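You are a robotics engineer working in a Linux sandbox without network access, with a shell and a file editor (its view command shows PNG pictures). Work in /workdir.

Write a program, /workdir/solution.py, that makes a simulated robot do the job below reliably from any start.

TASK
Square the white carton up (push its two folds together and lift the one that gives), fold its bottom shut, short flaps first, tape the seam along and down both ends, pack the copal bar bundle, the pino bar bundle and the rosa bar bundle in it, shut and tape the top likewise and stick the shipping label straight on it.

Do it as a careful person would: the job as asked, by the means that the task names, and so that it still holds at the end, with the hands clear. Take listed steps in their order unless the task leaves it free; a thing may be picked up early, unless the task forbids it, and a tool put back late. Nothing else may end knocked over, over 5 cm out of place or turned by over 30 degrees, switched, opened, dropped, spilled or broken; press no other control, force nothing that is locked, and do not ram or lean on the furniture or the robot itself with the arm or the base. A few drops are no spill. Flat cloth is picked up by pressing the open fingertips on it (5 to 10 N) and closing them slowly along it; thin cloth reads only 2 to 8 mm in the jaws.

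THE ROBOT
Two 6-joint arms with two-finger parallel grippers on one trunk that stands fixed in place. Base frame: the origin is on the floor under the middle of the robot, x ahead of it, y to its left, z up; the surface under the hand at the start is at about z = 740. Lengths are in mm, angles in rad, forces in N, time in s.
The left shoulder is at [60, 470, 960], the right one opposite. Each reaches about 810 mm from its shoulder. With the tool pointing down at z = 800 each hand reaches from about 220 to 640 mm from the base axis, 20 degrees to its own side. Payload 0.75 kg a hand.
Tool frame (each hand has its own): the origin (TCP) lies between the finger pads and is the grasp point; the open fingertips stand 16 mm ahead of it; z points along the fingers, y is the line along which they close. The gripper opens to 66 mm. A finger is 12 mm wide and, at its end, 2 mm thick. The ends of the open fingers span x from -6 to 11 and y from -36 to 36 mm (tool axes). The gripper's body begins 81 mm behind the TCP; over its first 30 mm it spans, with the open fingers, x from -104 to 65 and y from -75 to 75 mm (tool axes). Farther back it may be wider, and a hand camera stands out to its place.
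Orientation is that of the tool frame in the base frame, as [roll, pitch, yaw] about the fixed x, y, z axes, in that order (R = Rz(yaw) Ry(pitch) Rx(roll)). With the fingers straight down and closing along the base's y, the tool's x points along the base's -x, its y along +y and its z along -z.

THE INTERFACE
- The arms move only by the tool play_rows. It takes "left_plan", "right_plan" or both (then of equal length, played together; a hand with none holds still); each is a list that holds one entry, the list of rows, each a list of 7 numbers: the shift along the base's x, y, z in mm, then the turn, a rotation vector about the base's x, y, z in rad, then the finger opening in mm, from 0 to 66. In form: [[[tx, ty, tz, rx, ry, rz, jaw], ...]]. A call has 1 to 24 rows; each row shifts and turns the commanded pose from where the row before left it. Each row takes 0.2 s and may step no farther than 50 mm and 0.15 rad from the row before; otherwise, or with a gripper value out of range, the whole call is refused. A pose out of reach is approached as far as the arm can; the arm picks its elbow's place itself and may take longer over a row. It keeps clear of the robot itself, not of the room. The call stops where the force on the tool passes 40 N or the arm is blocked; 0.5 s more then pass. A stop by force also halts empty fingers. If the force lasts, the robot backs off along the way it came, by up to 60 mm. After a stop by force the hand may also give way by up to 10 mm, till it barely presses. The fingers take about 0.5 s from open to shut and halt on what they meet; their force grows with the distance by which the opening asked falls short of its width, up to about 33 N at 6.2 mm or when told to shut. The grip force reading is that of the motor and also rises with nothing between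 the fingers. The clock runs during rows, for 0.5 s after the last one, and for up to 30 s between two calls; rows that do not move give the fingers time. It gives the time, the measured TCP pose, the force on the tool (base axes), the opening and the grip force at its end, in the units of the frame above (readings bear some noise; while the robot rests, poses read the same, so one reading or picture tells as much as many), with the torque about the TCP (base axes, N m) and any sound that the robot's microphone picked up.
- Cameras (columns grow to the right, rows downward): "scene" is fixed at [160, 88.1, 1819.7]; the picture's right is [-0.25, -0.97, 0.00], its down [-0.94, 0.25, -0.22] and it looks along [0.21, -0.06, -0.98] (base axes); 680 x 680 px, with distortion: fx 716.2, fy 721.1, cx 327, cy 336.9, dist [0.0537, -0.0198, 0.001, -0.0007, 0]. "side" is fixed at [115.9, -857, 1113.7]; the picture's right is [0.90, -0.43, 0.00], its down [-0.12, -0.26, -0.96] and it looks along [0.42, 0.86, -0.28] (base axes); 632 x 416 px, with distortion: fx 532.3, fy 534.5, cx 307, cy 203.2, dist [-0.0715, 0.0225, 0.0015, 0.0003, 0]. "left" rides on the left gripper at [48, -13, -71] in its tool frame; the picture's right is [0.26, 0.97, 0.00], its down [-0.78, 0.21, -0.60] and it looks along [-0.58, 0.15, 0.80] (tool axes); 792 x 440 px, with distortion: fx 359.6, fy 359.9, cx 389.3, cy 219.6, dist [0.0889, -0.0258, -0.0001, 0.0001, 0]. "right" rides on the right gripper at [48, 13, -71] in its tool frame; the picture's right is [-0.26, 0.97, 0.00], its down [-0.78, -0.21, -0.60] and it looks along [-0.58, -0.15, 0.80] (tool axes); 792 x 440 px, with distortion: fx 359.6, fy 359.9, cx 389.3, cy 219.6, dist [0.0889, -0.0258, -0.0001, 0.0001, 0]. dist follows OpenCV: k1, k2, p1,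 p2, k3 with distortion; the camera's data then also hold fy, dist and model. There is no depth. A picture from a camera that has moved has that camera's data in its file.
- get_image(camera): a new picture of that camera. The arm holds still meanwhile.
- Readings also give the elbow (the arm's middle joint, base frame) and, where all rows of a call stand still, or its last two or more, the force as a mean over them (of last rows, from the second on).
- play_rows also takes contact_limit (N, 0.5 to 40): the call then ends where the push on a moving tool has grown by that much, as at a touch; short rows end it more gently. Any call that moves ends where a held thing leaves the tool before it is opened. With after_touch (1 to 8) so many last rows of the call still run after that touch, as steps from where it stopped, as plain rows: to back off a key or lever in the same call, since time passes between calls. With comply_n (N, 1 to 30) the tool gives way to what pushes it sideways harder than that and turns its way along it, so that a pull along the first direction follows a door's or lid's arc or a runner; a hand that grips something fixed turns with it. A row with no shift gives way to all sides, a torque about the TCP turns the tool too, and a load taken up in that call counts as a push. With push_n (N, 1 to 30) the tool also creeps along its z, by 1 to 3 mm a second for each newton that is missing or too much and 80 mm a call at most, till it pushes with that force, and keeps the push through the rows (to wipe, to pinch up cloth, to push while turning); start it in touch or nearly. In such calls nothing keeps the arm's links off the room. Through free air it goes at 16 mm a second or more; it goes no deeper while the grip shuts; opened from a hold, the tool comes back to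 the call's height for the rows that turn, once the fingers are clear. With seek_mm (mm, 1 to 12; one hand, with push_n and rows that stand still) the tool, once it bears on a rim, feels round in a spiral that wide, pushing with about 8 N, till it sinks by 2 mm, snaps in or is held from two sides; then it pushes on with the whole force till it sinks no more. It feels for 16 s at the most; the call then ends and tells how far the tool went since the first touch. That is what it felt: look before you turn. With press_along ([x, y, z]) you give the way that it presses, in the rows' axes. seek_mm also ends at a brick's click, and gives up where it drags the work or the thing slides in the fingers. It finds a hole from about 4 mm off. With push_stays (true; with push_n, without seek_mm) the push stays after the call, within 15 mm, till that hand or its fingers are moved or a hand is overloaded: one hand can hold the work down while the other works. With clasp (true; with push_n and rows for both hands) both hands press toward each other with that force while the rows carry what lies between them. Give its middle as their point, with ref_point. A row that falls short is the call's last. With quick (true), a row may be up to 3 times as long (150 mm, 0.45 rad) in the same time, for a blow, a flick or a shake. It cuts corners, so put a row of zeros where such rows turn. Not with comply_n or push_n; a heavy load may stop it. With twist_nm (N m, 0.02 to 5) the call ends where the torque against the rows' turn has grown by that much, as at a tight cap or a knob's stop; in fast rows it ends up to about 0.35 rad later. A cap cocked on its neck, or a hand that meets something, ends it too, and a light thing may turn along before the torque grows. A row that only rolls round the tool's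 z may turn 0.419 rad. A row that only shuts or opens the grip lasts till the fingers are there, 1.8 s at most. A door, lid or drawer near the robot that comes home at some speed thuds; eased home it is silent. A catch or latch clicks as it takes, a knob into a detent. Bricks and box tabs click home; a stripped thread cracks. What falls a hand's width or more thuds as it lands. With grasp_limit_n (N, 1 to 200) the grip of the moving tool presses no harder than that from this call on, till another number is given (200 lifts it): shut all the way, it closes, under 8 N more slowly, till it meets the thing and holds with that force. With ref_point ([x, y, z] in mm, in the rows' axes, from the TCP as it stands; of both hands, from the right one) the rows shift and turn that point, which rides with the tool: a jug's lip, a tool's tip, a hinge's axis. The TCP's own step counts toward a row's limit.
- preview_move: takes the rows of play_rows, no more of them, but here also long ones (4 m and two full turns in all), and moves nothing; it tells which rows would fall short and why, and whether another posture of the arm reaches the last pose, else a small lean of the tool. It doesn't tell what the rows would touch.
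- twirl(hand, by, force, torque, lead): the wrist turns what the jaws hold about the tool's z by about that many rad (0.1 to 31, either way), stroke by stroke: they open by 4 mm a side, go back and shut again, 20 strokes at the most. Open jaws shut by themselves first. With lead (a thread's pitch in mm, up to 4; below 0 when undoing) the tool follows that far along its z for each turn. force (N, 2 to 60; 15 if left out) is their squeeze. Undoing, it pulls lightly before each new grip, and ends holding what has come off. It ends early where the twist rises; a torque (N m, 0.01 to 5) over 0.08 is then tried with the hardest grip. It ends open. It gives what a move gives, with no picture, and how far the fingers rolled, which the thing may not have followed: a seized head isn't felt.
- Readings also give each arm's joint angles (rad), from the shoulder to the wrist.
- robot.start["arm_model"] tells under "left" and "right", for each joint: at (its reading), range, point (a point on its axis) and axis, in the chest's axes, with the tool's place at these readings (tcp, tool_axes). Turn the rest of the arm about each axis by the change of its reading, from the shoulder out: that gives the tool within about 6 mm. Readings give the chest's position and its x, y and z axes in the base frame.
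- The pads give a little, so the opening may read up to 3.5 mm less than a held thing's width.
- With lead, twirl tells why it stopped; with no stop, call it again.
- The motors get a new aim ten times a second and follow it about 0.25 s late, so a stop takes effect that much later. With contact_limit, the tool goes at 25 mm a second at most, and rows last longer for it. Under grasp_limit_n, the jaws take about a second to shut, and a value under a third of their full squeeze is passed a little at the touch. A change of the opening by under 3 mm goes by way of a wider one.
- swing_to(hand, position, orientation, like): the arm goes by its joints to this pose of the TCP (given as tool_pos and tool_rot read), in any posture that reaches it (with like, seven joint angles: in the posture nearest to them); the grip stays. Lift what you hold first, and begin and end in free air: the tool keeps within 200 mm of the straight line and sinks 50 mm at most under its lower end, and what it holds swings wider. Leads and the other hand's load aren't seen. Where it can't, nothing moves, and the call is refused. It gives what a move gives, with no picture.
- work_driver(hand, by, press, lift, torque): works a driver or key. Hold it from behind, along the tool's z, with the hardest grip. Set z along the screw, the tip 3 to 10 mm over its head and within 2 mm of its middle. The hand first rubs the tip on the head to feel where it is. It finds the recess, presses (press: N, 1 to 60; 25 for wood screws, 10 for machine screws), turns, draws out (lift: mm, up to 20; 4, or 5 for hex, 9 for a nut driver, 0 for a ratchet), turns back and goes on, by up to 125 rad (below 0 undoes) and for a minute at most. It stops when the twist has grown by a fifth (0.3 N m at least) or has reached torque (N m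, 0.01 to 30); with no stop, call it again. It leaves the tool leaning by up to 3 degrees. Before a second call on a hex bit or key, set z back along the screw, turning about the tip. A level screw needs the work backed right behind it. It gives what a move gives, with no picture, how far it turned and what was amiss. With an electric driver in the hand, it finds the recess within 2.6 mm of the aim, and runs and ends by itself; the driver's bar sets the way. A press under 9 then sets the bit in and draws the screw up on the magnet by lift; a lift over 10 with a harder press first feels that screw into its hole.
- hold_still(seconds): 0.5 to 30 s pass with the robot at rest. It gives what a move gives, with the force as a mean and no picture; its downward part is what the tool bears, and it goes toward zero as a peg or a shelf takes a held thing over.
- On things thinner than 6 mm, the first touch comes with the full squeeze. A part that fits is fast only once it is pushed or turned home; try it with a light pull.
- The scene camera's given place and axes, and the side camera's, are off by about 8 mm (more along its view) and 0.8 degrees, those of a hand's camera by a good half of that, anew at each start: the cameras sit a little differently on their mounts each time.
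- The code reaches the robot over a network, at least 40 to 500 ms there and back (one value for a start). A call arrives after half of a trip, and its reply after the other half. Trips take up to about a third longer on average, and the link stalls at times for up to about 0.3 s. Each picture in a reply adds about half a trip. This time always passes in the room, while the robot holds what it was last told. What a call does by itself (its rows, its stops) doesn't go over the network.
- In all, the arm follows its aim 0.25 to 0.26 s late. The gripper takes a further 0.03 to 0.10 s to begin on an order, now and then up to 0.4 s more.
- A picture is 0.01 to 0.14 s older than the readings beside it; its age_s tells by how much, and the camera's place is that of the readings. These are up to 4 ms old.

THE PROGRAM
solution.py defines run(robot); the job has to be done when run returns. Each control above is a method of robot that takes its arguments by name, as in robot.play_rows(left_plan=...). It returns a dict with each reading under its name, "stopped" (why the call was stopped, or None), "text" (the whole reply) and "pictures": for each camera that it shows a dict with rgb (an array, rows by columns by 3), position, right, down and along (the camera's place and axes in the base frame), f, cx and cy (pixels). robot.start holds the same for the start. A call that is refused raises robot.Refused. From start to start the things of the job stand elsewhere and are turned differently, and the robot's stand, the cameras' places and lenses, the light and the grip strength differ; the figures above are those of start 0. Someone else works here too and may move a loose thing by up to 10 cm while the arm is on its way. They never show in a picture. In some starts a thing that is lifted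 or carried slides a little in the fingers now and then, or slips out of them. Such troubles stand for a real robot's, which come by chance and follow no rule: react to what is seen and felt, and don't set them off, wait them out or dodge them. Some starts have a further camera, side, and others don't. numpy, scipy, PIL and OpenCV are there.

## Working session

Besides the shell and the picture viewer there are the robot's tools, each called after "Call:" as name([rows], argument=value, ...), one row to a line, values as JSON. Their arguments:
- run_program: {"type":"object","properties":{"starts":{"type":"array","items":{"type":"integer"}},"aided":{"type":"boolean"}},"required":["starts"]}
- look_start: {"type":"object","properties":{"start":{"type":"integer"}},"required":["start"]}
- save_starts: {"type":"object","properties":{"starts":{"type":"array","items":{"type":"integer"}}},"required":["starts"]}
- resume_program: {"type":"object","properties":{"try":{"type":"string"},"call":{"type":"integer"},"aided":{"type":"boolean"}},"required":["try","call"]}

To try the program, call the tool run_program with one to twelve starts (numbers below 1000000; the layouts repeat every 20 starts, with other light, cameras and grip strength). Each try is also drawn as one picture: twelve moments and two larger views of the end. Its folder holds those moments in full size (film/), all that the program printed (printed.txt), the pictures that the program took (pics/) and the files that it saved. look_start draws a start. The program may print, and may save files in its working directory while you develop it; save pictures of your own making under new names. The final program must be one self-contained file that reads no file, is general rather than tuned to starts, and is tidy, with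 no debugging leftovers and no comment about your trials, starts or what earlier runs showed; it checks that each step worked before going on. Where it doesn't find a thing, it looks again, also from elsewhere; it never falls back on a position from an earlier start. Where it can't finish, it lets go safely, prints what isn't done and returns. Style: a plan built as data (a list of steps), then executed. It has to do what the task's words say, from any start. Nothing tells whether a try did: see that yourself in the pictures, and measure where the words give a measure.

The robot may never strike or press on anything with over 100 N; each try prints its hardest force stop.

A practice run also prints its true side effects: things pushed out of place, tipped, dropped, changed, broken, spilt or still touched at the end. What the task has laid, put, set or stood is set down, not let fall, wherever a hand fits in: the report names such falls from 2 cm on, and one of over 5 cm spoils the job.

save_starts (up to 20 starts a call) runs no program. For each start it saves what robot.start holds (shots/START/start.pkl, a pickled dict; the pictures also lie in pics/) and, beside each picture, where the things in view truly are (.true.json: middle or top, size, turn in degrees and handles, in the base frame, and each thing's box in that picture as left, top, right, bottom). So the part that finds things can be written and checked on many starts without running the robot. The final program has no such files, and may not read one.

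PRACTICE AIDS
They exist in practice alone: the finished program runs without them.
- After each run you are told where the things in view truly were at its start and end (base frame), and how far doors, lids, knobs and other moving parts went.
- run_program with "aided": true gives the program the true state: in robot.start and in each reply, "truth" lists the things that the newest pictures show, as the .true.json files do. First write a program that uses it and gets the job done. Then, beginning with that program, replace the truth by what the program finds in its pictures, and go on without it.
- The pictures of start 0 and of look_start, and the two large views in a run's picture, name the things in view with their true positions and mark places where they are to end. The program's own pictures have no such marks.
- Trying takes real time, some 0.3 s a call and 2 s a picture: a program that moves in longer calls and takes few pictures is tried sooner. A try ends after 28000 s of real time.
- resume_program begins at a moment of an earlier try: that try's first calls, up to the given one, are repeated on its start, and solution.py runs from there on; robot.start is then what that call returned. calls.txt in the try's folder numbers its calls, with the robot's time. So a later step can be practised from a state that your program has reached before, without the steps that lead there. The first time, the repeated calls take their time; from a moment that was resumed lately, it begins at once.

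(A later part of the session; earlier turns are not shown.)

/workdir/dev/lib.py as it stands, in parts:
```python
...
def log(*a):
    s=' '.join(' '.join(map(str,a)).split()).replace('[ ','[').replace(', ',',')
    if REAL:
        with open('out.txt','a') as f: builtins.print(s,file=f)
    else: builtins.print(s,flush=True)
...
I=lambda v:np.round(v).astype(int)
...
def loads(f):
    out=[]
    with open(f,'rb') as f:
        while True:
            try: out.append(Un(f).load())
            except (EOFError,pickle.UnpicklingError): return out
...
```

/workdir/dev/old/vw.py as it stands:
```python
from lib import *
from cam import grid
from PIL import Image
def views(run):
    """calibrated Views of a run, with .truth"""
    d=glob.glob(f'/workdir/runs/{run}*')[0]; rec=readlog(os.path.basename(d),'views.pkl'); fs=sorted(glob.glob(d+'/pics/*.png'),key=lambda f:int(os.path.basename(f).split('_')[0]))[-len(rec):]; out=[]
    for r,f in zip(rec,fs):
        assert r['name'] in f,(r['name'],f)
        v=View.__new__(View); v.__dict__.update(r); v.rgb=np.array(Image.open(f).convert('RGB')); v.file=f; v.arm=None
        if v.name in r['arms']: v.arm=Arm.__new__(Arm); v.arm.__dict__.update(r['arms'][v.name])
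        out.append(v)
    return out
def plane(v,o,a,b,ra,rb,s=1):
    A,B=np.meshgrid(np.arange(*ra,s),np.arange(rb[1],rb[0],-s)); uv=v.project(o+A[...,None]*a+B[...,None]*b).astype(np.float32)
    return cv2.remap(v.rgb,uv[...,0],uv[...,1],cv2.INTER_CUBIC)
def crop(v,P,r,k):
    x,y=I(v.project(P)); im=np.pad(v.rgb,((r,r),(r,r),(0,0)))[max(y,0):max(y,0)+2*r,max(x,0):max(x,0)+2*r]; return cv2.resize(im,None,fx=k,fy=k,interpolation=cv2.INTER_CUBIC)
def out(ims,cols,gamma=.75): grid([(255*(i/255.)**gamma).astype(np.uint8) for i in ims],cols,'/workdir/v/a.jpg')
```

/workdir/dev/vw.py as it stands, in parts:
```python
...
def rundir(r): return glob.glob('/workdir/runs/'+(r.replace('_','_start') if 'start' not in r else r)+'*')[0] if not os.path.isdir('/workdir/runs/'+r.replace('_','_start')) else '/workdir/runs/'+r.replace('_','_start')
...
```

```bash
cd /workdir/dev; cat src/45_sight.py src/40_things.py
```

```text
# ---------------------------------------------------------------- seeing

CELL = 4.0
BENCH_GRID = np.stack(np.meshgrid(np.arange(100, 900, CELL), np.arange(-820, 560, CELL), TABLE,
                                  indexing="ij"), -1)[:, :, 0]


def white_of(views):
    """The colour in which a camera shows white card; if that is overexposed, the bench tells it."""
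    points = BENCH_GRID[50:160:2, 90:280:2]
    pixels = 1.0 + np.concatenate([v.rgb[tuple(v.pixels(points[v.shows(points)]).astype(int))] for v in views])
    brownest = np.argsort(pixels[:, 0] / pixels[:, 2])[int(0.65 * len(pixels)):int(0.9 * len(pixels))]
    white = np.median(pixels[brownest], 0) / (0.57, 0.46, 0.363)
    card = pixels[norm(pixels / white - 1) < 0.2]
    return np.median(card, 0) if len(card) > 200 and white.max() < 245 else white


def evidence(views, points, paints, screens=()):
    """From 1 where all the views show the points in those colours to -1 where they show others."""
    votes, weights = 0, 0.02
    for view in views:
        weight = view.shows(points, screens) * unit(view.p - points)[..., 2] ** 2
        votes = votes + weight * (2 * view.painted(points, paints) - 1)
        weights = weights + weight
    return votes / weights


def sightings(thing, views, others, within=2000):
    """Yield the thing, placed where its marks and a rim of bare bench fit the views best, then next best."""
    marks = thing.marks
    cells = int(max(norm(mark.p[:2]) + norm(mark.half) for mark in marks) / CELL) + 6
    near = np.abs(BENCH_GRID - thing.foot) < within + cells * CELL
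    grid = BENCH_GRID[near[:, 0, 0]][:, near[0, :, 1]]
    taken = np.any([block.distance(grid) < 12 for block in others], 0)
    maps = [np.where(taken, -float(paints != "bench"), evidence(views, grid + Z * height, paints, others))
            for height, paints in [(mark.p[2], mark.paints) for mark in marks] + [(0, "bench")]]
    patch = np.stack(np.mgrid[-cells:cells + 1, -cells:cells + 1, :1], -1)[:, :, 0] * CELL
    scores = []
    for yaw in thing.yaws:
        gaps = [mark.distance(patch @ level(yaw) + Z * mark.p[2]) for mark in marks]
        shapes = [gap < 1 for gap in gaps] + [np.abs(np.min(gaps, 0) - 14) < 6]
        *inside, rim = (cv2.filter2D(m, -1, shape / shape.sum(), borderType=cv2.BORDER_CONSTANT)
                        for m, shape in zip(maps, shapes))
        scores.append(np.mean(inside, 0) + np.min(inside, 0) + rim)
    scores = vec(scores)
    for _ in range(4):
        k, i, j = np.unravel_index(scores.argmax(), scores.shape)
        yield thing.placed(*grid[i, j, :2], thing.yaws[k])
        alike = np.abs(wrap(vec(thing.yaws) - thing.yaws[k], 360)) < 50
        scores[alike[:, None, None] & (norm(grid - grid[i, j]) < 60)] = -np.inf


def outline_profiles(parts, view, others, reach):
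    """Look across the parts' outline, wherever the view shows it, for edges within reach.

    Gives for each point its part, its place in that part, the direction across the outline,
    the offsets that were looked at, how much like an edge each is, and the size of a pixel.
    """
    rows = vec([[i, *row] for i, part in enumerate(parts) for row in part.outline((view.p - part.p) @ part.R)])
    index, local = rows[:, 0].astype(int), rows[:, 1:4]
    points = on_parts(parts, index, local)
    out = unit(np.cross(on_parts(parts, index, local + rows[:, 4:]) - points, points - view.p))
    out *= np.sign(((points - on_parts(parts, index, 0 * local)) * out).sum(1))[:, None]
    depth, rays = norm(points - view.p), unit(points + 2.5 * out - view.p)
    seen = view.shows(points, others)
    for i, part in enumerate(parts):
        alike = vec([15 if other.paints == part.paints else -8 for other in parts])
        seen &= (index == i) | (part.depth(view.p, rays) > depth + alike[index])
    index, local, points, out, pixel = (a[seen] for a in (index, local, points, out, depth / view.K[0, 0]))
    step = np.maximum(0.8 * pixel, reach / 22)
    offsets = np.outer(step, np.arange(-24, 25))
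    line = points[:, None] + offsets[..., None] * out[:, None]
    colour, own = view.colours(line), view.painted(line, "")
    for paints in {part.paints for part in parts}:
        some = np.isin(index, [i for i, part in enumerate(parts) if part.paints == paints])
        own[some] = view.painted(line[some], paints)
    change = norm(colour[:, 4:-2] - colour[:, 2:-4]) + 1e-6
    peak = (change / ndimage.maximum_filter1d(change, 7, axis=1)) ** 6
    edge = peak * change**2 / (change**2 + 0.08**2) * own[:, :-6] * np.where(own[:, 6:], 0.4, 1)
    return index, local, out, offsets[:, 3:-3], edge, pixel


def on_parts(parts, index, local):
    p, R = vec([part.p for part in parts]), vec([part.R for part in parts])
    return p[index] + np.einsum("nij,nj->ni", R[index], local)


def outline_edges(thing, views, others, reach):
    parts = thing.blocks()
    return [np.concatenate(column) for column in zip(*(outline_profiles(parts, v, others, reach) for v in views))]


def confirmed(thing, views, others, slack=1.5):
    """For each point of the thing's outline in each view, whether there is an edge."""
    *_, offsets, edge, pixel = outline_edges(thing, views, others, 0)
    return (edge * (np.abs(offsets) < slack + pixel[:, None])).max(1) > 0.2


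def support(thing, views, others):
    """The share of the thing's outline along which the views show an edge."""
    edges = confirmed(thing, views, others)
    return edges.sum() / (len(edges) + 8)


def likeliest(things, views, others):
    """The one of the things whose outline explains the most edges and misses the fewest."""
    return max(things, key=lambda thing: (confirmed(thing, views, others, 3) - 0.5).sum())


def fit(thing, views, others, spread, axes=np.eye(3), reaches=(24, 12, 6, 4)):
    """The thing, nudged till its outline lies on the edges in the views.

    spread tells how far its shift (3), turn (3) and shape (5) may be off.
    """
    spread = np.pad(vec(spread), (0, 11 - len(spread)))
    freedoms = np.diag(spread)[spread > 0]
    x = np.zeros(len(freedoms))
    for reach in reaches:
        index, local, out, offsets, edge, pixel = outline_edges(thing.nudged(x @ freedoms, axes), views, others, reach)
        here, *moved = (on_parts(thing.nudged(y @ freedoms, axes).blocks(), index, local)
                        for y in (x, *(x + 0.01 * np.eye(len(x)))))
        J = np.stack([((points - here) * out).sum(1) / 0.01 for points in moved], 1)
        dx = 0 * x
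        for blur in reach * np.geomspace(0.6, 0.25, 8):
            variance = blur**2 + 0.5 * pixel**2
            odds = edge * np.exp(-(offsets - (J @ dx)[:, None]) ** 2 / (2 * variance[:, None])) + 1e-9
            weight = 0.3 * odds.sum(1) / (odds.sum(1) + 0.6) / variance
            found = (odds * offsets).sum(1) / odds.sum(1)
            dx = np.linalg.solve(J.T @ (J * weight[:, None]) + np.eye(len(x)), J.T @ (weight * found) - x)
        x += dx
    return thing.nudged(x @ freedoms, axes)


def reshaped(thing, views, others):
    """The thing, fitted with each of its hinges at the likeliest angle."""
    for hinge in thing.hinges:
        thing = likeliest(thing.bent(hinge), views, others)
    return fit(thing, views, others, thing.spread)


def recognise(guesses, views, others, doubted=0):
    """The first guess that fits the views, fitted; the first few are doubted, unless they fit very well."""
    found, most = None, 0.52
    for count, guess in enumerate(guesses):
        thing = fit(guess, views, others, guess.spread)
        share = support(thing, views, others)
        if thing.hinges and share < 0.75 and (share > 0.3 or count == 0):
            other = reshaped(thing, views, others)
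            if support(other, views, others) > share + 0.08:
                thing, share = other, support(other, views, others)
        if share > most:
            found, most = thing, share + 0.03
        if found and (share > 0.8 or count >= doubted):
            break
    return found


@Motion("look at the bench", (210, 270, 150, 340, 430, 550), (1070, 1020), (0, -40, 40, -90))
def viewing(rig, arm, target, swivel, distance, height, roll):
    p = vec(*(target - level(swivel * arm.side) @ arm.toward(target) * distance)[:2], height)
    yield {arm: [Way(p, gaze(arm, p, target, roll), 66, hop=True)]}


def gaze(arm, p, target, roll):
    """The tool rotation at p that shows the target in the hand's camera, beside the fingers."""
    R = frame(target - p, -Z) @ turn(Z, roll * arm.side)
    return R @ frame(vec(-0.35, 0.09 * arm.side, 0.93), X).T


def overview(rig, target, swivel=0, free=None):
    """Pictures of a place from the fixed cameras and from the free hands, which go to see it."""
    arms = free or rig.arms
    rig.go({arm: viewing.plan(rig, arm, target, swivel)[0][arm] for arm in arms})
    return rig.glance(*arms)


def locate(rig, name, views=None, free=None):
    """Find the named thing in these views, or else in new ones from here and there; give the views."""
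    def looks():
        if views:
            yield views, 120
        gathered = []
        for swivel, within in (0, 160), (-30, 2000), (25, 2000):
            gathered += overview(rig, thing.p, swivel, free)
            yield gathered, within

    thing, others = rig.things[name], rig.blocks(name)
    for some, within in looks():
        for state in dict.fromkeys((thing, rig.last_seen.get(name, thing))):
            found = recognise(itertools.chain([state], sightings(state, some, others, within)), some, others, 1)
            if found:
                rig.last_seen[name] = rig.note(found)
                return some
    raise Trouble(f"the {name} is not to be seen")


def grip_on(rig, arm, name, grip, spread, watching, slides=(0,)):
    """How the hand truly holds the named thing, which it should have in that grip; None if that is not seen."""
    views, others = rig.glance(*watching), rig.blocks(name)
    thing = rig.things[name].held(arm.tip, arm.pose[1], grip)
    fits = [fit(thing.shifted(thing.R[:, 0] * slide), views, others, spread, thing.R) for slide in slides]
    thing = likeliest(fits, views, others)
    return thing.grip(arm.tip, arm.pose[1]) if support(thing, views, others) > 0.33 else None



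# ---------------------------------------------------------------- the things

PALE = "card wrap pino rosa"


@functools.lru_cache(64)
def grid_of(parts, step):
    return np.concatenate([part.points(step) for part in parts])


class Thing:
    """Something made of parts. Marks are level patches of colour by which it is first spotted."""

    parts = marks = hinges = ()
    yaws = range(-180, 180, 5)
    spread = 10, 10, 1.5, 0, 0, 4   # how far it may be shifted and turned from where it is expected
    height = 0                      # of its origin, as it lies on the bench at first

    def __init__(self, name, p=None, R=np.eye(3)):
        self.name, self.p, self.R = name, Z * (TABLE + self.height) if p is None else p, R

    def blocks(self):
        return [part.moved(self.p, self.R) for part in self.parts]

    def firm_blocks(self):
        return self.blocks()

    def points(self, step=20):
        return self.p + grid_of(self.parts, step) @ self.R.T

    @property
    def yaw(self):
        return yaw_of(self.R[:, 0])

    @property
    def foot(self):
        return vec(*self.p[:2], TABLE)

    @property
    def place(self):
        return vec(*self.foot[:2], self.yaw)

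    def placed(self, x, y, yaw):
        return changed(self, p=vec(x, y, TABLE + self.height), R=level(yaw))

    def shifted(self, shift):
        return changed(self, p=self.p + shift)

    def sliding(self, place, bend=1):
        """Its states on a way to a place; with a bend over 1 it goes along x first, under 1 along y."""
        return [self.placed(*(self.place + (place - self.place) * t ** vec(1 / bend, bend, 1))) for t in fractions(8)]

    def nudged(self, x, axes):
        return changed(self, p=self.p + axes @ x[:3], R=spin(axes @ np.radians(x[3:6])) @ self.R)

    def grip(self, tip, R):
        """A place of the fingertips and a turn of the tool, in the thing's own axes."""
        return (tip - self.p) @ self.R, self.R.T @ R

    def gripped(self, grip, off=NO_PUSH, **way):
        """The way at which a hand has that grip on it, or is off it by a shift."""
        return Way(tip=self.p + self.R @ grip[0] + off, R=self.R @ grip[1], **way)

    def brought(self, grip, **way):
        """The way at which a hand with that grip has brought it here."""
        return self.gripped(grip, leaves=self, **way)

    def held(self, tip, tool, grip):
        """The thing, where it is in that grip with the fingertips there and the tool turned so."""
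        R = tool @ grip[1].T
        return changed(self, p=tip - R @ grip[0], R=R)


class Bundle(Thing):
    yaws = range(-90, 90, 4)
    parts = Block((0, 0, 12.5), (86.5, 17, 12), PALE + " copal"),

    @property
    def marks(self):
        return Block((0, 0, 20), (83, 13, 0), PALE + " copal"), Block((0, 0, 20), (20, 13, 0), self.name)


class Label(Thing):
    """Its x points from the edge that overhangs the feeder to the far edge."""

    parts = Block((0, 0, 0), (45, 30, 0.1), "card"),


class Feeder(Thing):
    outlet = vec(-38, 0, 75)
    parts = Block((4.5, 0, 37), (54, 59, 37), "slate black"), Label.parts[0].moved(outlet, np.eye(3))
    marks = (Block((30, 0, 75), (24, 55, 0), "slate"), Block((-20, 46, 75), (25, 10, 0), "slate"),
             Block((-20, -46, 75), (25, 10, 0), "slate"), Block(outlet, (41, 26, 0), "card"))

    @property
    def label(self):
        return Label("label", self.p + self.R @ self.outlet, self.R)


class Leaflet(Thing):
    yaws = range(-40, 41, 3)
    parts = Block((-21, 0, 132.5), (1, 210, 151), "card", turn(Y, 30)),
    marks = (Block((-80, 0, 0), (15, 205, 0), PALE),
             Block((-80, 228, 0), (16, 12, 0), "bench"), Block((-80, -228, 0), (16, 12, 0), "bench"))


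class Gun(Thing):
    """The tape gun. Its x runs along the handle to the head, its z along the roll's axle."""

    height = 27
    home = None                                  # its place at first
    hold = vec(44, 0, -16), leaning(X, 51, Z)    # the grip in which it hangs
    firmness = 1.0                               # how hard it is pressed on, against the usual
    roller = vec(235, -34, 0)
    parts = (Block((5, 0, 0), (63, 10.5, 16), "red"), Drum((130, 26.5, 0), (53, 53, 26), "tape"),
             Drum((130, 26.5, 28), (37, 37, 2), "red"), Drum(roller, (12, 12, 27), "black slate tape"),
             Block((200, 6.5, 0), (52, 0.3, 24), "tape", level(-62.7)),
             Block((112, 9, -27), (57, 30, 0.7), PALE + " slate"))
    marks = (Block((5, 0, 40), (58, 9, 0), "red"), Drum((130, 26.5, 53), (33, 33, 0), "red"),
             Drum((130, 26.5, 53), (50, 50, 0), "red tape"))

    @property
    def nose(self):
        return self.p + self.R @ self.roller


CARD = 3.6
LENGTH, WIDTH, FLAP = 210.0, 130.0, 65.0                  # inner sizes
END, SIDE = LENGTH / 2 + CARD / 2, WIDTH / 2 + CARD / 2   # from the middle to the middle of a wall
LONG_CREASE, SHORT_CREASE = 48.0, 44.0                    # from the middle to the flaps' creases
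BOTTOM, TOP = 0, 1
LONG, SHORT = slice(0, 4, 2), slice(1, 4, 2)


@functools.lru_cache(64)
def carton_parts(opened, folds):
    """The four walls, the four bottom flaps and the four top flaps."""
    reach = WIDTH * vec(cos(opened), 0, sin(opened))
    left, right = vec(-LENGTH, 0, -WIDTH) / 2, vec(LENGTH, 0, -WIDTH) / 2
    corners = left, right, right + reach, left + reach, left
    walls, flaps = [], ([], [])
    for i, (a, b) in enumerate(zip(corners, corners[1:])):
        half, along = norm(b - a) / 2, unit(b - a)
        inward, crease = vec(-along[2], 0, along[0]), (LONG_CREASE, SHORT_CREASE)[i % 2]
        middle = (a + b - inward * CARD) / 2
        walls.append(Block(middle, (half, crease, CARD / 2), PALE, vec(along, Y, inward).T))
        for end, out in enumerate((-Y, Y)):
            c, s = cos(folds[4 * end + i]), sin(folds[4 * end + i])
            axes = vec(along, out * c + inward * s, inward * c - out * s)
            flaps[end].append(Block(middle + out * crease + axes[1] * FLAP / 2,
                                    (half - 3, FLAP / 2, CARD / 2), PALE, axes.T))
    return *walls, *flaps[BOTTOM], *flaps[TOP]


class Carton(Thing):
    """Its x runs along it, y from bottom to top, z from the front wall to the back wall."""

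    yaws = range(-150, -9, 3)
    height = WIDTH / 2 + CARD   # its origin is the middle that it has when square
    opened = 2.0                # angle between the front wall and the end walls
    flaps = np.zeros((2, 4))    # folded inward, by end and wall

    @property
    def parts(self):
        return carton_parts(self.opened, tuple(self.flaps.flat))

    def firm_blocks(self):
        return self.folded(LONG, -150).blocks()

    @property
    def marks(self):
        if self.opened < 45:
            return Block((WIDTH / 2, 0, 10), (165, 108, 0), "card"),
        return Block((0, 0, 45), (END, SIDE if self.stands else 110, 0), PALE + " tape"),

    @property
    def spread(self):
        if self.stands:
            return 10, 10, 1.5, 1, 1, 4, 2, *[1.5 if self.folds.min() > 80 else 8] * 4
        return 10, 10, 1, 0, 0, 4, 1 + self.opened / 20

    @property
    def hinges(self):
        """What may be bent otherwise than expected: the upper flaps, or else the walls (None)."""
        return (0, 2, 1, 3) if self.stands else (None,)

    def bent(self, hinge):
        if hinge is None:
            return [self, *(changed(self, opened=angle) for angle in range(2, 105, 3))]
        return [self, *(self.folded(hinge, angle) for angle in range(-60, 91, 6))]

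    @property
    def flat(self):
        return self.opened < 7

    @property
    def stands(self):
        return abs(self.R[2, 1]) > 0.7

    @property
    def upper(self):
        return TOP if self.R[2, 1] > 0 else BOTTOM

    @property
    def folds(self):
        return self.flaps[self.upper]

    @property
    def rim(self):
        """Height of the upper long creases over the bench."""
        return 2 * LONG_CREASE + (CARD / 2 if self.upper == TOP else FLAP)

    @property
    def yaw(self):
        """Heading of the long axis, toward the robot's right."""
        return wrap(super().yaw + 70, 180) - 70

    @property
    def foot(self):
        middle = self.p + self.stands * self.R[:, 0] * WIDTH / 2 * cos(self.opened)
        return vec(*middle[:2], TABLE)

    @property
    def axes(self):
        """The foot, the long axis and the level axis across it, which points away from the robot."""
        return self.foot, heading(self.yaw), heading(self.yaw + 90)

    def wall(self, outward):
        """The number of the wall that faces that way."""
        return int(np.argmax(vec(-Z, X, Z, -X) @ (outward @ self.R)))

    def fold(self, outward):
        """How far the upper flap of that wall is folded in."""
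        return self.folds[self.wall(outward)]

    def on_flap(self, outward, angle, radius):
        """A point on the upper flap of that wall, were it folded so far, and the normal of its outer face."""
        wall = self.blocks()[self.wall(outward)]
        hinge = vec(*wall.p[:2], TABLE + self.rim - LONG_CREASE + wall.half[1])
        outward = heading(yaw_of(-wall.R[:, 2]))
        return hinge + radius * (Z * cos(angle) - outward * sin(angle)), outward * cos(angle) + Z * sin(angle)

    def placed(self, x, y, yaw):
        R = level(yaw - self.yaw)
        return changed(self, p=vec(x, y, TABLE) + R @ (self.p - self.foot), R=R @ self.R)

    def rolled(self, x, y, swivel, roll, lift=0):
        """Rolled about its long axis and turned about the upright, with its lowest edge lift over the bench."""
        carton = changed(self, p=vec(x, y, 0), R=level(swivel) @ turn(self.axes[1], roll) @ self.R)
        return carton.shifted(Z * (TABLE + lift - carton.points(1000)[:, 2].min()))

    def folded(self, which, angle):
        flaps = self.flaps.copy()
        flaps[self.upper, which] = angle
        return changed(self, flaps=flaps)

    def nudged(self, x, axes):
        carton = self.folded(slice(4), self.folds + x[7:11])
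        return changed(Thing.nudged(carton, x, axes), opened=self.opened + x[6])
```

```bash
cd /workdir/dev && cat src/30_rig.py src/50_start.py
```

```text
# ---------------------------------------------------------------- the robot

NO_PUSH = np.zeros(3)
CALL_ROWS = 24


class Way:
    """A waypoint of one hand: the TCP at p, or the fingertips at tip, or a shift by.

    Turn and jaw stay as they are if left out; the push ends unless it is given again.
    The hand goes there in a straight line, or with hop by any route through free air.
    leaves is a thing that the hand acts on, as it is meant to be by then.
    """

    def __init__(self, p=None, R=None, jaw=None, tip=None, by=None, push=NO_PUSH,
                 rows=1, speed=150, hop=False, leaves=None):
        self.p, self.R, self.jaw, self.tip, self.by, self.push = p, R, jaw, tip, by, push
        self.rows, self.speed, self.hop, self.leaves = rows, speed, hop, leaves

    def after(self, p, R, jaw, push=NO_PUSH):
        R = R if self.R is None else self.R
        if self.p is not None:
            p = self.p
        if self.tip is not None:
            p = self.tip - TIP * R[:, 2]
        if self.by is not None:
            p = p + self.by
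        return p, R, jaw if self.jaw is None else self.jaw, push if self.push is None else self.push


def stay(rows=1, jaw=None, leaves=None):
    return Way(jaw=jaw, push=None, rows=rows, speed=np.inf, leaves=leaves)


class Rig:
    """The robot, moved and read in true coordinates, and what it knows of the bench."""

    def __init__(self, robot):
        self.robot = robot
        self.left, self.right = self.arms = Arm("left", 1), Arm("right", -1)
        self.fixed_cameras = [c for c in ("scene", "side") if c in robot.start["pictures"]]
        self.camera_errors, self.whites = {}, {}
        self.origin = np.zeros(3)   # where the origin of the robot's readings lies
        self.album = []             # the views taken for the calibration
        self.things = {}            # by name, as they should be by now
        self.last_seen = {}
        self.heard = ""
        self.bare = None            # which cells of BENCH_GRID were bare bench at first
        self.take(robot.start)
        self.rest_here()

    @property
    def carton(self):
        return self.things["carton"]

    @property
    def bench_front(self):
        return BENCH_GRID[np.argmax(self.bare.sum(1) > 60), 0, 0]

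    def is_bare(self, points):
        cells = np.rint((points - BENCH_GRID[0, 0]) / CELL).astype(int)[:, :2]
        return self.bare[tuple(np.clip(cells, 0, vec(self.bare.shape) - 1).astype(int).T)].mean() > 0.95

    def other(self, arm):
        return self.right if arm is self.left else self.left

    def note(self, thing):
        self.things[thing.name] = thing
        return thing

    def supposing(self, thing):
        return changed(self, things={**self.things, thing.name: thing})

    def blocks(self, *but):
        """All that stands on the bench, but for the named things."""
        return [block for name, thing in self.things.items() if name not in but for block in thing.blocks()]

    def shift_origin(self, shift):
        self.origin = self.origin + shift
        for arm in self.arms:
            arm.shoulder = arm.shoulder + shift
            arm.aim, arm.goal = ((p + shift, R) for p, R in (arm.aim, arm.goal))

    def take(self, reply):
        self.heard += str(reply.get("heard", ""))
        for arm in self.arms:
            R = Rotation.from_euler("xyz", reply[arm.name + "_tool_rot"]).as_matrix()
            arm.read = arm.ik(self.origin + reply[arm.name + "_tool_pos"], R)
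            arm.width = reply[arm.name + "_gripper_width"]
            arm.force = vec(reply[arm.name + "_wrist_force"])

    def rest_here(self):
        self.unsure = {arm.name for arm in self.arms}
        for arm in self.arms:
            arm.aim, arm.goal, arm.push = arm.fk(arm.read), arm.pose, NO_PUSH

    def call(self, control, **arguments):
        try:
            reply = getattr(self.robot, control)(**arguments)
        except self.robot.Refused as refusal:
            self.rest_here()
            raise Trouble(f"a move was refused ({refusal})") from refusal
        self.take(reply)
        if reply.get("stopped") or any("out of reach" in key for key in reply):
            self.rest_here()
            raise Trouble(f"a move was cut short ({reply['stopped'] or 'out of reach'})")

    def look(self, camera):
        picture = self.robot.get_image(camera=camera)["pictures"][camera]
        view = View(camera, picture, self.arms, self.origin).correct(self.camera_errors.get(camera, np.zeros(6)))
        return view.develop(self.whites[camera]) if self.whites else view

    def glance(self, *arms):
        """New pictures from the fixed cameras and from these hands."""
        self.call("hold_still", seconds=0.5)
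        return [self.look(camera) for camera in (*self.fixed_cameras, *(arm.name for arm in arms))]

    def swing(self, arm, p, R):
        """Go to a pose by an absolute command, which also makes the aim known."""
        arm.aim = arm.aim_for(p, R, NO_PUSH)
        self.call("swing_to", hand=arm.name, position=(arm.aim[0] - self.origin).tolist(),
                  orientation=Rotation.from_matrix(arm.aim[1]).as_euler("xyz").tolist(),
                  like=np.insert(arm.ik(*arm.aim), 2, 0).tolist())
        self.unsure.discard(arm.name)

    def play(self, paths, **options):
        """Follow {arm: [(p, R, jaw, push), ...]}, one entry a row."""
        for arm, path in paths.items():
            if min(arm.slack(*station[:2]) for station in path) < min(-4, arm.slack(*arm.goal) - 1):
                raise Trouble(f"the {arm.name} hand cannot reach there")
        rows = []
        for stations in zip(*paths.values()):
            steps = []
            for arm, (p, R, jaw, push) in zip(paths, stations):
                old, arm.aim, arm.jaw = arm.aim, arm.aim_for(p, R, push), jaw
                steps.append(np.r_[arm.aim[0] - old[0], rotvec(arm.aim[1] @ old[1].T), jaw])
            steps = vec(steps)
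            parts = int(max(norm(steps[:, :3]).max() / 49, norm(steps[:, 3:6]).max() / 0.148)) + 1
            steps[:, :6] /= parts
            rows += [steps] * parts
        for first in range(0, len(rows), CALL_ROWS):
            plans = {arm.name + "_plan": [vec(rows[first:first + CALL_ROWS])[:, k].tolist()]
                     for k, arm in enumerate(paths)}
            self.call("play_rows", **plans, **options)

    def follow(self, legs, **options):
        """Move through [{arm: Way}, ...] in straight lines."""
        paths = {arm: [(*arm.goal, arm.jaw, arm.push)] for arm in legs[0]}
        for leg in legs:
            ends = [(paths[arm][-1], way.after(*paths[arm][-1])) for arm, way in leg.items()]
            count = max(max(way.rows, int(np.ceil(stride(a, b) / (0.2 * way.speed) - 1e-6)))
                        for way, (a, b) in zip(leg.values(), ends))
            for path, (a, b) in zip(paths.values(), ends):
                path += [(a[0] + t * (b[0] - a[0]), spin(t * rotvec(b[1] @ a[1].T)) @ a[1],
                          b[2], a[3] + t * (b[3] - a[3])) for t in fractions(count)]
        self.play({arm: path[1:] for arm, path in paths.items()}, **options)

    def travel(self, leg):
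        """Move to {arm: Way} through free air, by the plainest route that keeps clear."""
        routes, cargo = {}, {}
        for arm, way in leg.items():
            p, R, jaw, _ = way.after(*arm.goal, arm.jaw)
            routes[arm] = detours(arm, p, R, jaw, 250 if way.leaves else 500)
            if way.leaves:
                cargo[arm] = (way.leaves.points(30) - p) @ R
        blocks = self.blocks(*(way.leaves.name for way in leg.values() if way.leaves))

        def timed(waiting, *picks):
            moves = {arm: routes[arm][pick] for arm, pick in zip(routes, picks)}
            if waiting:
                moves[waiting] = [stay()] * len(moves[self.other(waiting)]) + moves[waiting]
            return moves

        def margin(option, _):
            moves = timed(*option)
            return passage({arm: [stay()] + moves.get(arm, []) for arm in self.arms}, blocks, cargo)

        orders = (None, *leg) if len(leg) > 1 else (None,)
        options = mixes(orders, *(range(len(route)) for route in routes.values()))
        self.go(timed(*choose("move the hands", margin, options)))
        for arm in leg:
            if arm.name in self.unsure or norm(arm.pose[0] - arm.goal[0]) > 9:
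                self.swing(arm, *arm.goal)

    def go(self, *phases, **options):
        """Move through phases of the form {arm: [Way, ...]}, the hands in step."""
        for phase in phases:
            legs = [dict(zip(phase, ways)) for ways in itertools.zip_longest(*phase.values(), fillvalue=stay())]
            for hops, some in itertools.groupby(legs, lambda leg: any(way.hop for way in leg.values())):
                some = list(some)
                if hops:
                    for leg in some:
                        self.travel({arm: way for arm, way in leg.items() if way.hop})
                else:
                    self.follow(some, **options)
                self.things.update({way.leaves.name: way.leaves for leg in some for way in leg.values() if way.leaves})

    def park(self, *arms):
        arms = [arm for arm in arms if norm(arm.goal[0] - parked(arm)[0]) > 20]
        self.go({arm: [Way(*parked(arm), hop=True)] for arm in arms})

    def trim(self, arm, height):
        """Bring the fingertips as near to a height as the joints' friction lets them come."""
        for _ in range(4):
            if abs(height - arm.tip[2]) > 0.7:
                self.go({arm: [Way(by=0.7 * (height - arm.tip[2]) * Z)]})

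    def feel_down(self, *arms):
        """Lower the hands bit by bit till they rest on the bench; give their tips' heights over it."""
        free = {arm: arm.force[2] for arm in arms}
        for _ in range(7):
            self.go({arm: [Way(by=-1.5 * Z)] for arm in free})
            free = {arm: min(force, arm.force[2]) for arm, force in free.items() if arm.force[2] < force + 4.5}
        return {arm: np.clip(arm.tip[2] - TABLE, -4, 3) for arm in arms}


# ---------------------------------------------------------------- steps: getting ready

BUNDLES = "copal", "pino", "rosa"
BENCH_MIDDLE = vec(560, -110, 780)
LOOKOUTS = ((460, 160, 1080, 30), (260, 320, 1000, -10), (260, 140, 1100, -170),
            (340, 240, 1020, -100), (450, 300, 950, -120), (280, 480, 960, -40))


def check(good, complaint):
    if not good:
        raise Trouble(complaint)


def approach(rig, name, motion, *arguments, free=None):
    """Go to where a motion begins and look at the named thing again; give the motion's other phases."""
    for _ in range(4):
        before, variant = rig.things[name], motion.variant(rig, *arguments)
        first = next(motion.phases(rig, *arguments, *variant))
        rig.go(first)
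        locate(rig, name, rig.glance(*first), free)
        if norm(rig.things[name].points(1000) - before.points(1000)).max() < 18:
            first, *rest = motion.phases(rig, *arguments, *variant)
            rig.go({arm: [changed(route[-1], hop=False)] for arm, route in first.items()})
            return rest
    raise Trouble(f"the {name} does not stay in its place")


def calibrate(rig):
    """Look at the bench from several postures and find the errors of joints and cameras."""
    rig.album = []
    for arm in rig.arms:
        rig.swing(arm, vec(380, 200 * arm.side - 40, 1060), DOWN)
    for x, y, z, roll in LOOKOUTS:
        places = {arm: vec(x, y * arm.side - 40, z) for arm in rig.arms}
        rig.travel({arm: Way(p, gaze(arm, p, BENCH_MIDDLE, roll), 66) for arm, p in places.items()})
        rig.call("hold_still", seconds=0.5)
        rig.album += [rig.look(arm.name) for arm in rig.arms]
    rig.park(*rig.arms)
    rig.album += rig.glance()
    goals = [arm.ik(*arm.goal) - arm.offsets for arm in rig.arms]
    rig.camera_errors, miss = fit_errors(rig.album, rig.arms)
    for arm, q in zip(rig.arms, goals):
        arm.goal = arm.fk(q + arm.offsets)
    check(miss < 0.002, "the pictures do not agree")


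def align(rig, view):
    """Correct a fixed camera's error by the outlines of the things."""
    scenery = changed(Thing("scenery", view.p), parts=[block.moved(-view.p, np.eye(3)) for block in rig.blocks()])
    seen = fit(scenery, [view], [], (8, 8, 8, 0.8, 0.8, 0.8))
    rig.camera_errors[view.name] -= np.r_[seen.p - view.p, rotvec(seen.R)]


def survey(rig):
    """Find the things on the bench, and the bench's height and extent."""
    views = rig.album + [rig.look(arm.name) for arm in rig.arms]
    rig.whites = {name: white_of([v for v in views if v.name == name]) for name in rig.camera_errors}
    views = [view.develop(rig.whites[view.name]) for view in views if view.name != "side"]
    rig.things, heights = {}, []
    for thing in Gun("gun"), Feeder("feeder"), Carton("carton"), Leaflet("leaflet"), *map(Bundle, BUNDLES):
        others, doubted = rig.blocks(), 0 if thing.name in BUNDLES else 3   # the bundles have one outline
        found = recognise(sightings(thing, views, others), views, others, doubted)
        for y in -150, 150, -400:
            if not found:
                views += overview(rig, vec(480, y, TABLE))
                found = recognise(sightings(thing, views, others), views, others, doubted)
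        check(found or thing.name == "leaflet", f"the {thing.name} is not to be seen")
        if found:
            heights.append(fit(rig.note(found), views, others, (3, 3, 6), reaches=(8, 4)).p[2] - thing.p[2])
    shift = -Z * np.median(heights)
    rig.shift_origin(shift)
    for view in views:
        view.p = view.p + shift
    for name, thing in rig.things.items():
        thing = changed(thing, p=thing.foot + Z * thing.height)
        rig.note(fit(thing, views, rig.blocks(name), (3, 3, 0, 0, 0, 1), reaches=(6, 4)))
    if "side" in rig.fixed_cameras:   # it has too few features in common with the other cameras
        align(rig, rig.look("side"))
    rig.things["gun"].home = rig.things["gun"].place
    rig.bare = evidence(views, BENCH_GRID, "bench", rig.blocks()) > 0
```

```bash
cd /workdir/dev && export OMP_NUM_THREADS=1; cat vw.py | head -60; cat rv.py cl.py; grep -n -B2 -A12 "take_gun" ../runs/074_start72/out.txt | cut -c1-200 | head -40; python3 - <<'E'
from vw import *
d=rundir('074_72')
last=None
for e in loads(d+'/log.pkl'):
    t=e['truth'].get('red tape gun')
    if t and 215<e['n']<260 and t['n']==e['n']: log(e['n'],e['control'],t['centre'],t['handles'],t['yaw'],t['tilt'],I(e['arms'][1].tip),e['arms'][1].width)
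E
```

```text
#!/usr/bin/env python3
# vw.py RUN_start n0 n1 [size] [thing] [o=overlay believed|t=true] [r=radius]  -> v/a.jpg ; crops about the thing
import os; os.environ['OMP_NUM_THREADS']='1'
import lib; from lib import *
from PIL import Image; import sys, cam
def rundir(r): return glob.glob('/workdir/runs/'+(r.replace('_','_start') if 'start' not in r else r)+'*')[0] if not os.path.isdir('/workdir/runs/'+r.replace('_','_start')) else '/workdir/runs/'+r.replace('_','_start')
def views(r,n0=0,n1=9999,dev=False):
    d=rundir(r); rec=loads(d+'/views.pkl'); fs=[f for f in sorted(glob.glob(d+'/pics/*.png'),key=lambda f:int(os.path.basename(f).split('_')[0]))][-len(rec):]
    g=loads(d+'/marks.pkl')[-1]['rig']; out=[]
    for x,f in zip(rec,fs):
        v=x['view']
        if n0<=v.n<=n1:
            assert v.name in f,(v.name,f)
            v.rgb=np.array(Image.open(f).convert('RGB')); v.truth,v.things,v.shift,v.file=x['truth'],x['things'],x['shift'],f
            v.true=lambda name,v=v:true_thing(v.truth,name,v.shift)
            x['view']=None
            yield v.develop(g.whites[v.name]) if dev else v
def crop(v,p,r=170,size=400,things=(),pts=(),tag=''):
    c=v.project(vec(p)); k=size/(2*r*v.K[0,0]/norm(p-v.p)); M=vec([k,0,size/2-k*c[0]],[0,k,size/2-k*c[1]])
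    im=cv2.warpAffine(v.rgb,M,(size,size),flags=cv2.INTER_CUBIC); f=lambda P:np.rint(v.project(P)@M[:,:2].T+M[:,2]).astype(int)
    for th,col in zip(things,((0,255,0),(255,0,255))):
        for b in th.blocks():
            o=vec(b.outline((v.p-b.p)@b.R))
            for q in f(b.p+o[:,:3]@b.R.T) if len(o) else (): cv2.circle(im,tuple(map(int,q)),0,col,-1)
    for P,col in pts: cv2.circle(im,tuple(map(int,f(vec(P)))),2,col,-1)
    cv2.putText(im,f'{tag} {v.n} {v.name}',(4,14),0,0.45,(255,255,0),1); return im
def sheet(ims,cols=4): cam.grid(ims,cols,'/workdir/v/a.jpg')
if __name__=='__main__':
    a=sys.argv[1:]; opt=dict(x.split('=') for x in a if '=' in x); a=[x for x in a if '=' not in x]; ims=[]; name=opt.get('n','carton')
    for r,n0,n1 in zip(a[::3],a[1::3],a[2::3]):
        for v in views(r,int(n0),int(n1)):
            if v.name in opt.get('c',v.name):
                t=v.true(name) or v.things[name]
                ims.append(crop(v,t.p+Z*float(opt.get('z',30)),float(opt.get('r',170)),int(opt.get('s',380)),[dict(t=t,b=v.things[name])[k] for k in opt.get('o','')],tag=r))
    sheet(ims,int(opt.get('cols',4)))
# rv.py RUN.. [max=0.7] : redo the carton sightings offline
from vw import *
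import re
top=float(os.environ.get('TOP',7))
for d in sorted(sum((glob.glob(f'/workdir/runs/{r}*') for r in sys.argv[1:]),[])):
    r=os.path.basename(d)
    for m in re.finditer(r'(see|LOST) carton #(\d+) .*?s?\[(\d)[\d,]*\] ?(moved|\[|None).*',open(d+'/out.txt').read()):
        if int(m[3])>=top and 'BAD' not in m[0]: continue
        n=int(m[2]); V=list(views(r,n-4,n,True)); V=V[max(i for i,v in enumerate(V) if v.name=='scene'):]; v=V[-1]; th=v.things['carton']; t=v.true('carton')
        others=[b for k,x in v.things.items() if k!='carton' for b in x.blocks()]; SUP.clear(); t0=time.time()
        f=recognise(itertools.chain([th],sightings(th,V,others,160)),V,others,1)
        log(r[:4]+r[-2:],n,t and cstr(t),'|',f and I(error_of(f,t)) if t else f and cstr(f),SUP,f'{time.time()-t0:.0f}s','wasBAD'*('BAD' in m[0]),'wasLOST'*(m[1]=='LOST'))
# cl.py RUN_start n0 n1 : hands in the box frame (u,n,z) per call
from vw import *
def show(r,n0,n1):
    d=rundir(r); g=loads(d+'/marks.pkl')[-1]['rig']
    for e in loads(d+'/log.pkl'):
        if n0<=e['n']<=n1:
            g.robot=Spy.__new__(Spy); g.robot.truth=e['truth']; c=g.true('carton') or g.carton; foot,u,n=c.axes; F=vec(u,n,Z); rows=[len(v[0]) for k,v in e['args'].items() if 'plan' in k]
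            log(e['n'],e['control'][:4],rows,cstr(c),*[f"| {a.name[0]} {I(F@(a.tip-foot))} lag{I(F@(a.goal[0]-a.pose[0]))} F{I(F@a.force)} w{a.width:.0f}"+(f' q{np.round(a.read,2).tolist()}' if 'q' in os.environ else '') for a in e['arms'] if a.name[0] in os.environ.get('A','lr')],e['heard'],e['text'][:0])
a=sys.argv[1:]
for r,n0,n1 in zip(a[::3],a[1::3],a[2::3]): show(r,int(n0),int(n1))
44-=10 fold_long_flaps #206 345s [366 -158 -40] k-90 z114 o91 f[0 92 0 89]
45-see carton #217 [370 -154 -43] k-89 z116 o89 f[90 90 90 90] s[7,7] moved[3 2 -2] err[0 2 2 0 0 0 -2 -1 -1]
46:=11 take_gun #217 371s [370 -156 -43] k-90 z114 o89 f[90 92 90 91]
47-see gun #223 [386 -666 5] s[7,7] moved[1 3 -1] err[0 2 0 0]
48-=12 tape_seam #228 398s [370 -155 -43] k-90 z114 o89 f[90 92 90 91]
49-grip gun #236 meant[44 0 -16]/51.0/0.0/t0 seen[52 -1 -20]/48.6/-0.3/t0 true[53 -2 -20]/48.9/-0.7/t-1 s[5] w22.0 roller err[1 -3 0]
50-heard #237 {'thud': 1}
51-#237 play_rows | l [338 -132 914] F[-2 4 6] w54 | r [588 -323 1005] F[4 0 1] w0
52-!! Could not tape the bottom: a move was cut short (stopped in row 12 (right hand): the held thing left the tool; the commanded pose is now the measured one).
53-see carton #248 [370 -155 -42] k-89 z115 o87 f[51 91 51 77] s[6,7,7,6,7] moved[1 -1 1] err[0 2 1 0 0 -2 0 -3 -12] BAD
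54-=8 bring #248 429s [370 -157 -42] k-90 z114 o87 f[53 92 53 89]
55-choose work [391 -114 -28] m-4 27s
56-!! Could not place the carton to shut its bottom: there is no room for the carton.
57-see carton #257 [370 -155 -42] k-89 z115 o87 f[51 91 51 73] s[7,7] moved[0 0 0] err[0 2 1 0 -1 -1 0 -2 -16] BAD
58-=8 bring #257 473s
219 play_rows [468.0,-642.0,769.0] [[376.0,-667.0,769.0]] 4.0 0 [426 -664 864] 50.0
220 hold_still [468.0,-642.0,769.0] [[376.0,-667.0,769.0]] 4.0 0 [427 -665 864] 50.0
224 play_rows [468.0,-642.0,769.0] [[376.0,-667.0,769.0]] 4.0 0 [428 -663 864] 50.0
225 play_rows [468.0,-642.0,769.0] [[376.0,-667.0,769.0]] 4.0 0 [426 -661 751] 50.0
226 play_rows [468.0,-641.0,769.0] [[376.0,-664.0,769.0]] 4.0 0 [426 -661 750] 22.0
227 play_rows [534.0,-638.0,940.0] [[473.0,-659.0,1010.0]] 3.0 48 [496 -656 959] 22.0
228 play_rows [461.0,-645.0,1002.0] [[401.0,-666.0,1072.0]] 4.0 49 [423 -663 1021] 22.0
229 play_rows [481.0,-426.0,1049.0] [[506.0,-474.0,1127.0]] 102.0 58 [519 -451 1076] 22.0
230 play_rows [495.0,-286.0,1086.0] [[479.0,-268.0,1178.0]] -67.0 88 [502 -254 1125] 22.0
231 play_rows [495.0,-286.0,1086.0] [[479.0,-268.0,1178.0]] -66.0 88 [502 -254 1125] 22.0
232 hold_still [495.0,-286.0,1086.0] [[479.0,-267.0,1178.0]] -66.0 88 [502 -254 1125] 22.0
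240 play_rows [537.0,-478.0,767.0] [[589.0,-558.0,761.0]] 133.0 176 [318 -501 1067] 10.1
241 swing_to [537.0,-478.0,767.0] [[589.0,-558.0,761.0]] 133.0 176 [317 -501 1067] 10.1
242 swing_to [537.0,-478.0,767.0] [[589.0,-558.0,761.0]] 133.0 176 [316 -502 1050] 10.1
251 play_rows [537.0,-478.0,767.0] [[589.0,-558.0,761.0]] 133.0 176 [321 -501 1045] 65.9
```

View /workdir/runs/074_start72/film.png

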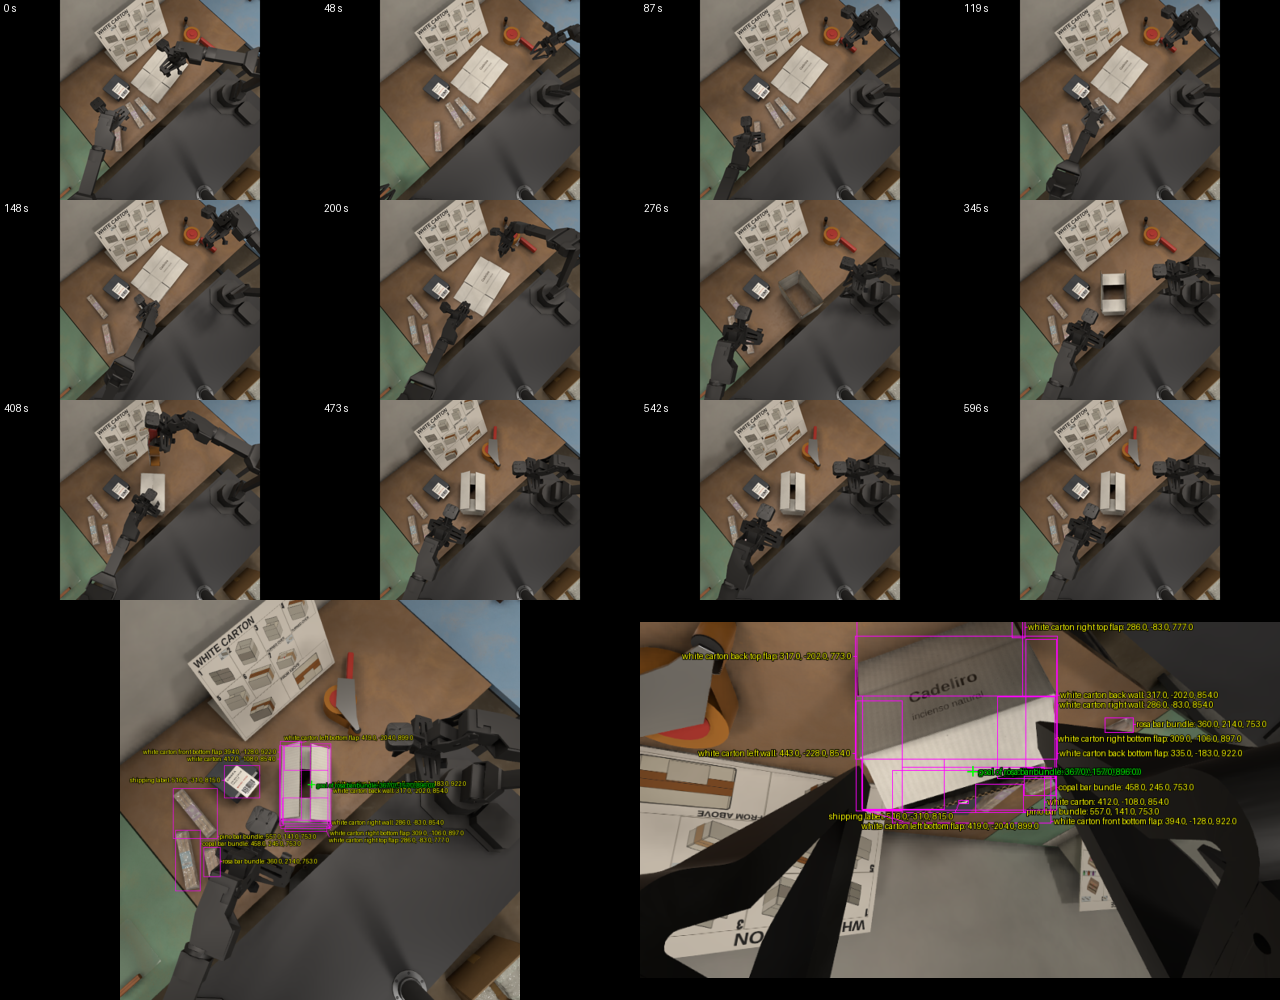

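```bash
cd /workdir/runs && for r in 064 066 067 068 070 071 074; do for d in ${r}_*; do a=$(grep -c 'held thing left' $d/out.txt); g=$(grep -o 'grip gun.*' $d/out.txt | sed 's/.*true\[\([^]]*\)\]\/\([0-9]*\).*/(\1|\2)/' | tr -d '\n'); b=$(grep 'held thing left' $d/out.txt | sed 's/!! Could not \([^:]*\):.*/\1/' | tr '\n' ';'); [ -n "$g$b" ] && echo "$d $g $b"; done; done | sed 's/_start/_/' | cut -c1-200
```

```text
064_41 (46 -3 -17|49)(42 -3 -18|50) lay the copal bundle aside;
064_42 (49 1 -15|53)(49 0 -15|54) 
064_43  lay the copal bundle aside;
064_44 (45 -4 -14|49) 
064_45 (48 1 -20|48)(47 2 -19|48) 
066_50 (45 -1 -15|50)(47 -1 -18|48) 
066_56  fold the long bottom flaps;
067_48 (46 0 -21|47)(47 0 -23|46) 
067_49  fold the long bottom flaps;
067_50 (44 -1 -19|47) 
067_51 (48 -2 -20|47)(47 -3 -22|46) 
067_52 (50 -1 -26|47)(47 -1 -25|48) 
067_55 (46 1 -19|49)(45 1 -19|48) 
067_56 (44 1 -17|51) take the tape gun for the bottom;
067_57 (44 -3 -16|49)(47 -4 -16|49)(45 -3 -8|53)(47 -3 -18|48) 
068_48 (43 0 -21|47)(45 0 -22|46)(43 0 -23|45)(43 -1 -23|46) 
068_49 (47 -4 -19|47)(47 -4 -24|46) 
068_51 (48 -3 -21|47)(49 -3 -25|45)(47 -2 -21|46) 
068_53 (48 -3 -19|46)(47 -4 -24|42) 
068_54 (45 0 -17|49)(46 1 -16|50) 
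068_56 (43 2 -18|49) take the tape gun for the top;take the tape gun for the top;
068_58 (43 -2 -19|51)(43 -2 -19|52) 
068_60 (45 -1 -19|49)(49 -1 -23|47) 
070_48 (42 1 -19|48)(42 0 -17|49) 
070_50 (46 -2 -16|49) 
070_51 (46 -2 -17|49)(47 -2 -16|50)(48 -3 -18|48)(46 -2 -17|49)(48 -3 -17|49) 
070_56  tape the bottom;
070_61 (49 -3 -20|48) 
070_64 (45 0 -16|50)(46 0 -19|49) 
071_50 (42 -1 -17|50) pack the copal bundle;pack the copal bundle;
071_51 (45 -1 -17|49)(46 -1 -16|50)(44 -2 -19|49)(45 -2 -17|49)(45 -1 -15|50) 
071_52 (49 0 -19|52)(48 -1 -26|47) 
071_53 (48 -1 -14|48)(49 0 -20|44)(47 0 -17|47) 
071_59 (44 -5 -17|47) 
071_61 (49 -4 -21|47)(48 -4 -18|48) 
071_62 (49 2 -18|51)(46 1 -19|51) 
071_63 (50 -2 -20|49)(49 -3 -21|48) 
071_66 (45 -3 -18|47)(48 -2 -18|47) 
071_67 (44 1 -19|50)(42 -1 -17|52) 
074_68 (44 -3 -18|48)(46 -3 -17|48) 
074_69 (46 -1 -13|50)(46 -1 -14|50)(47 0 -14|49) 
074_70 (46 0 -10|51)(49 0 -13|49) 
074_72 (53 -2 -20|48) tape the bottom;
074_73 (39 -2 -17|51)(40 -1 -16|50) 
074_74 (49 0 -13|50)(45 0 -13|50) 
074_75 (45 1 -11|51) 
074_76 (49 -1 -14|51)(48 -1 -16|50) 
074_77 (46 -4 -13|50)(48 -3 -9|51) 
074_79 (44 -4 -20|47)(41 -3 -21|46) 
```

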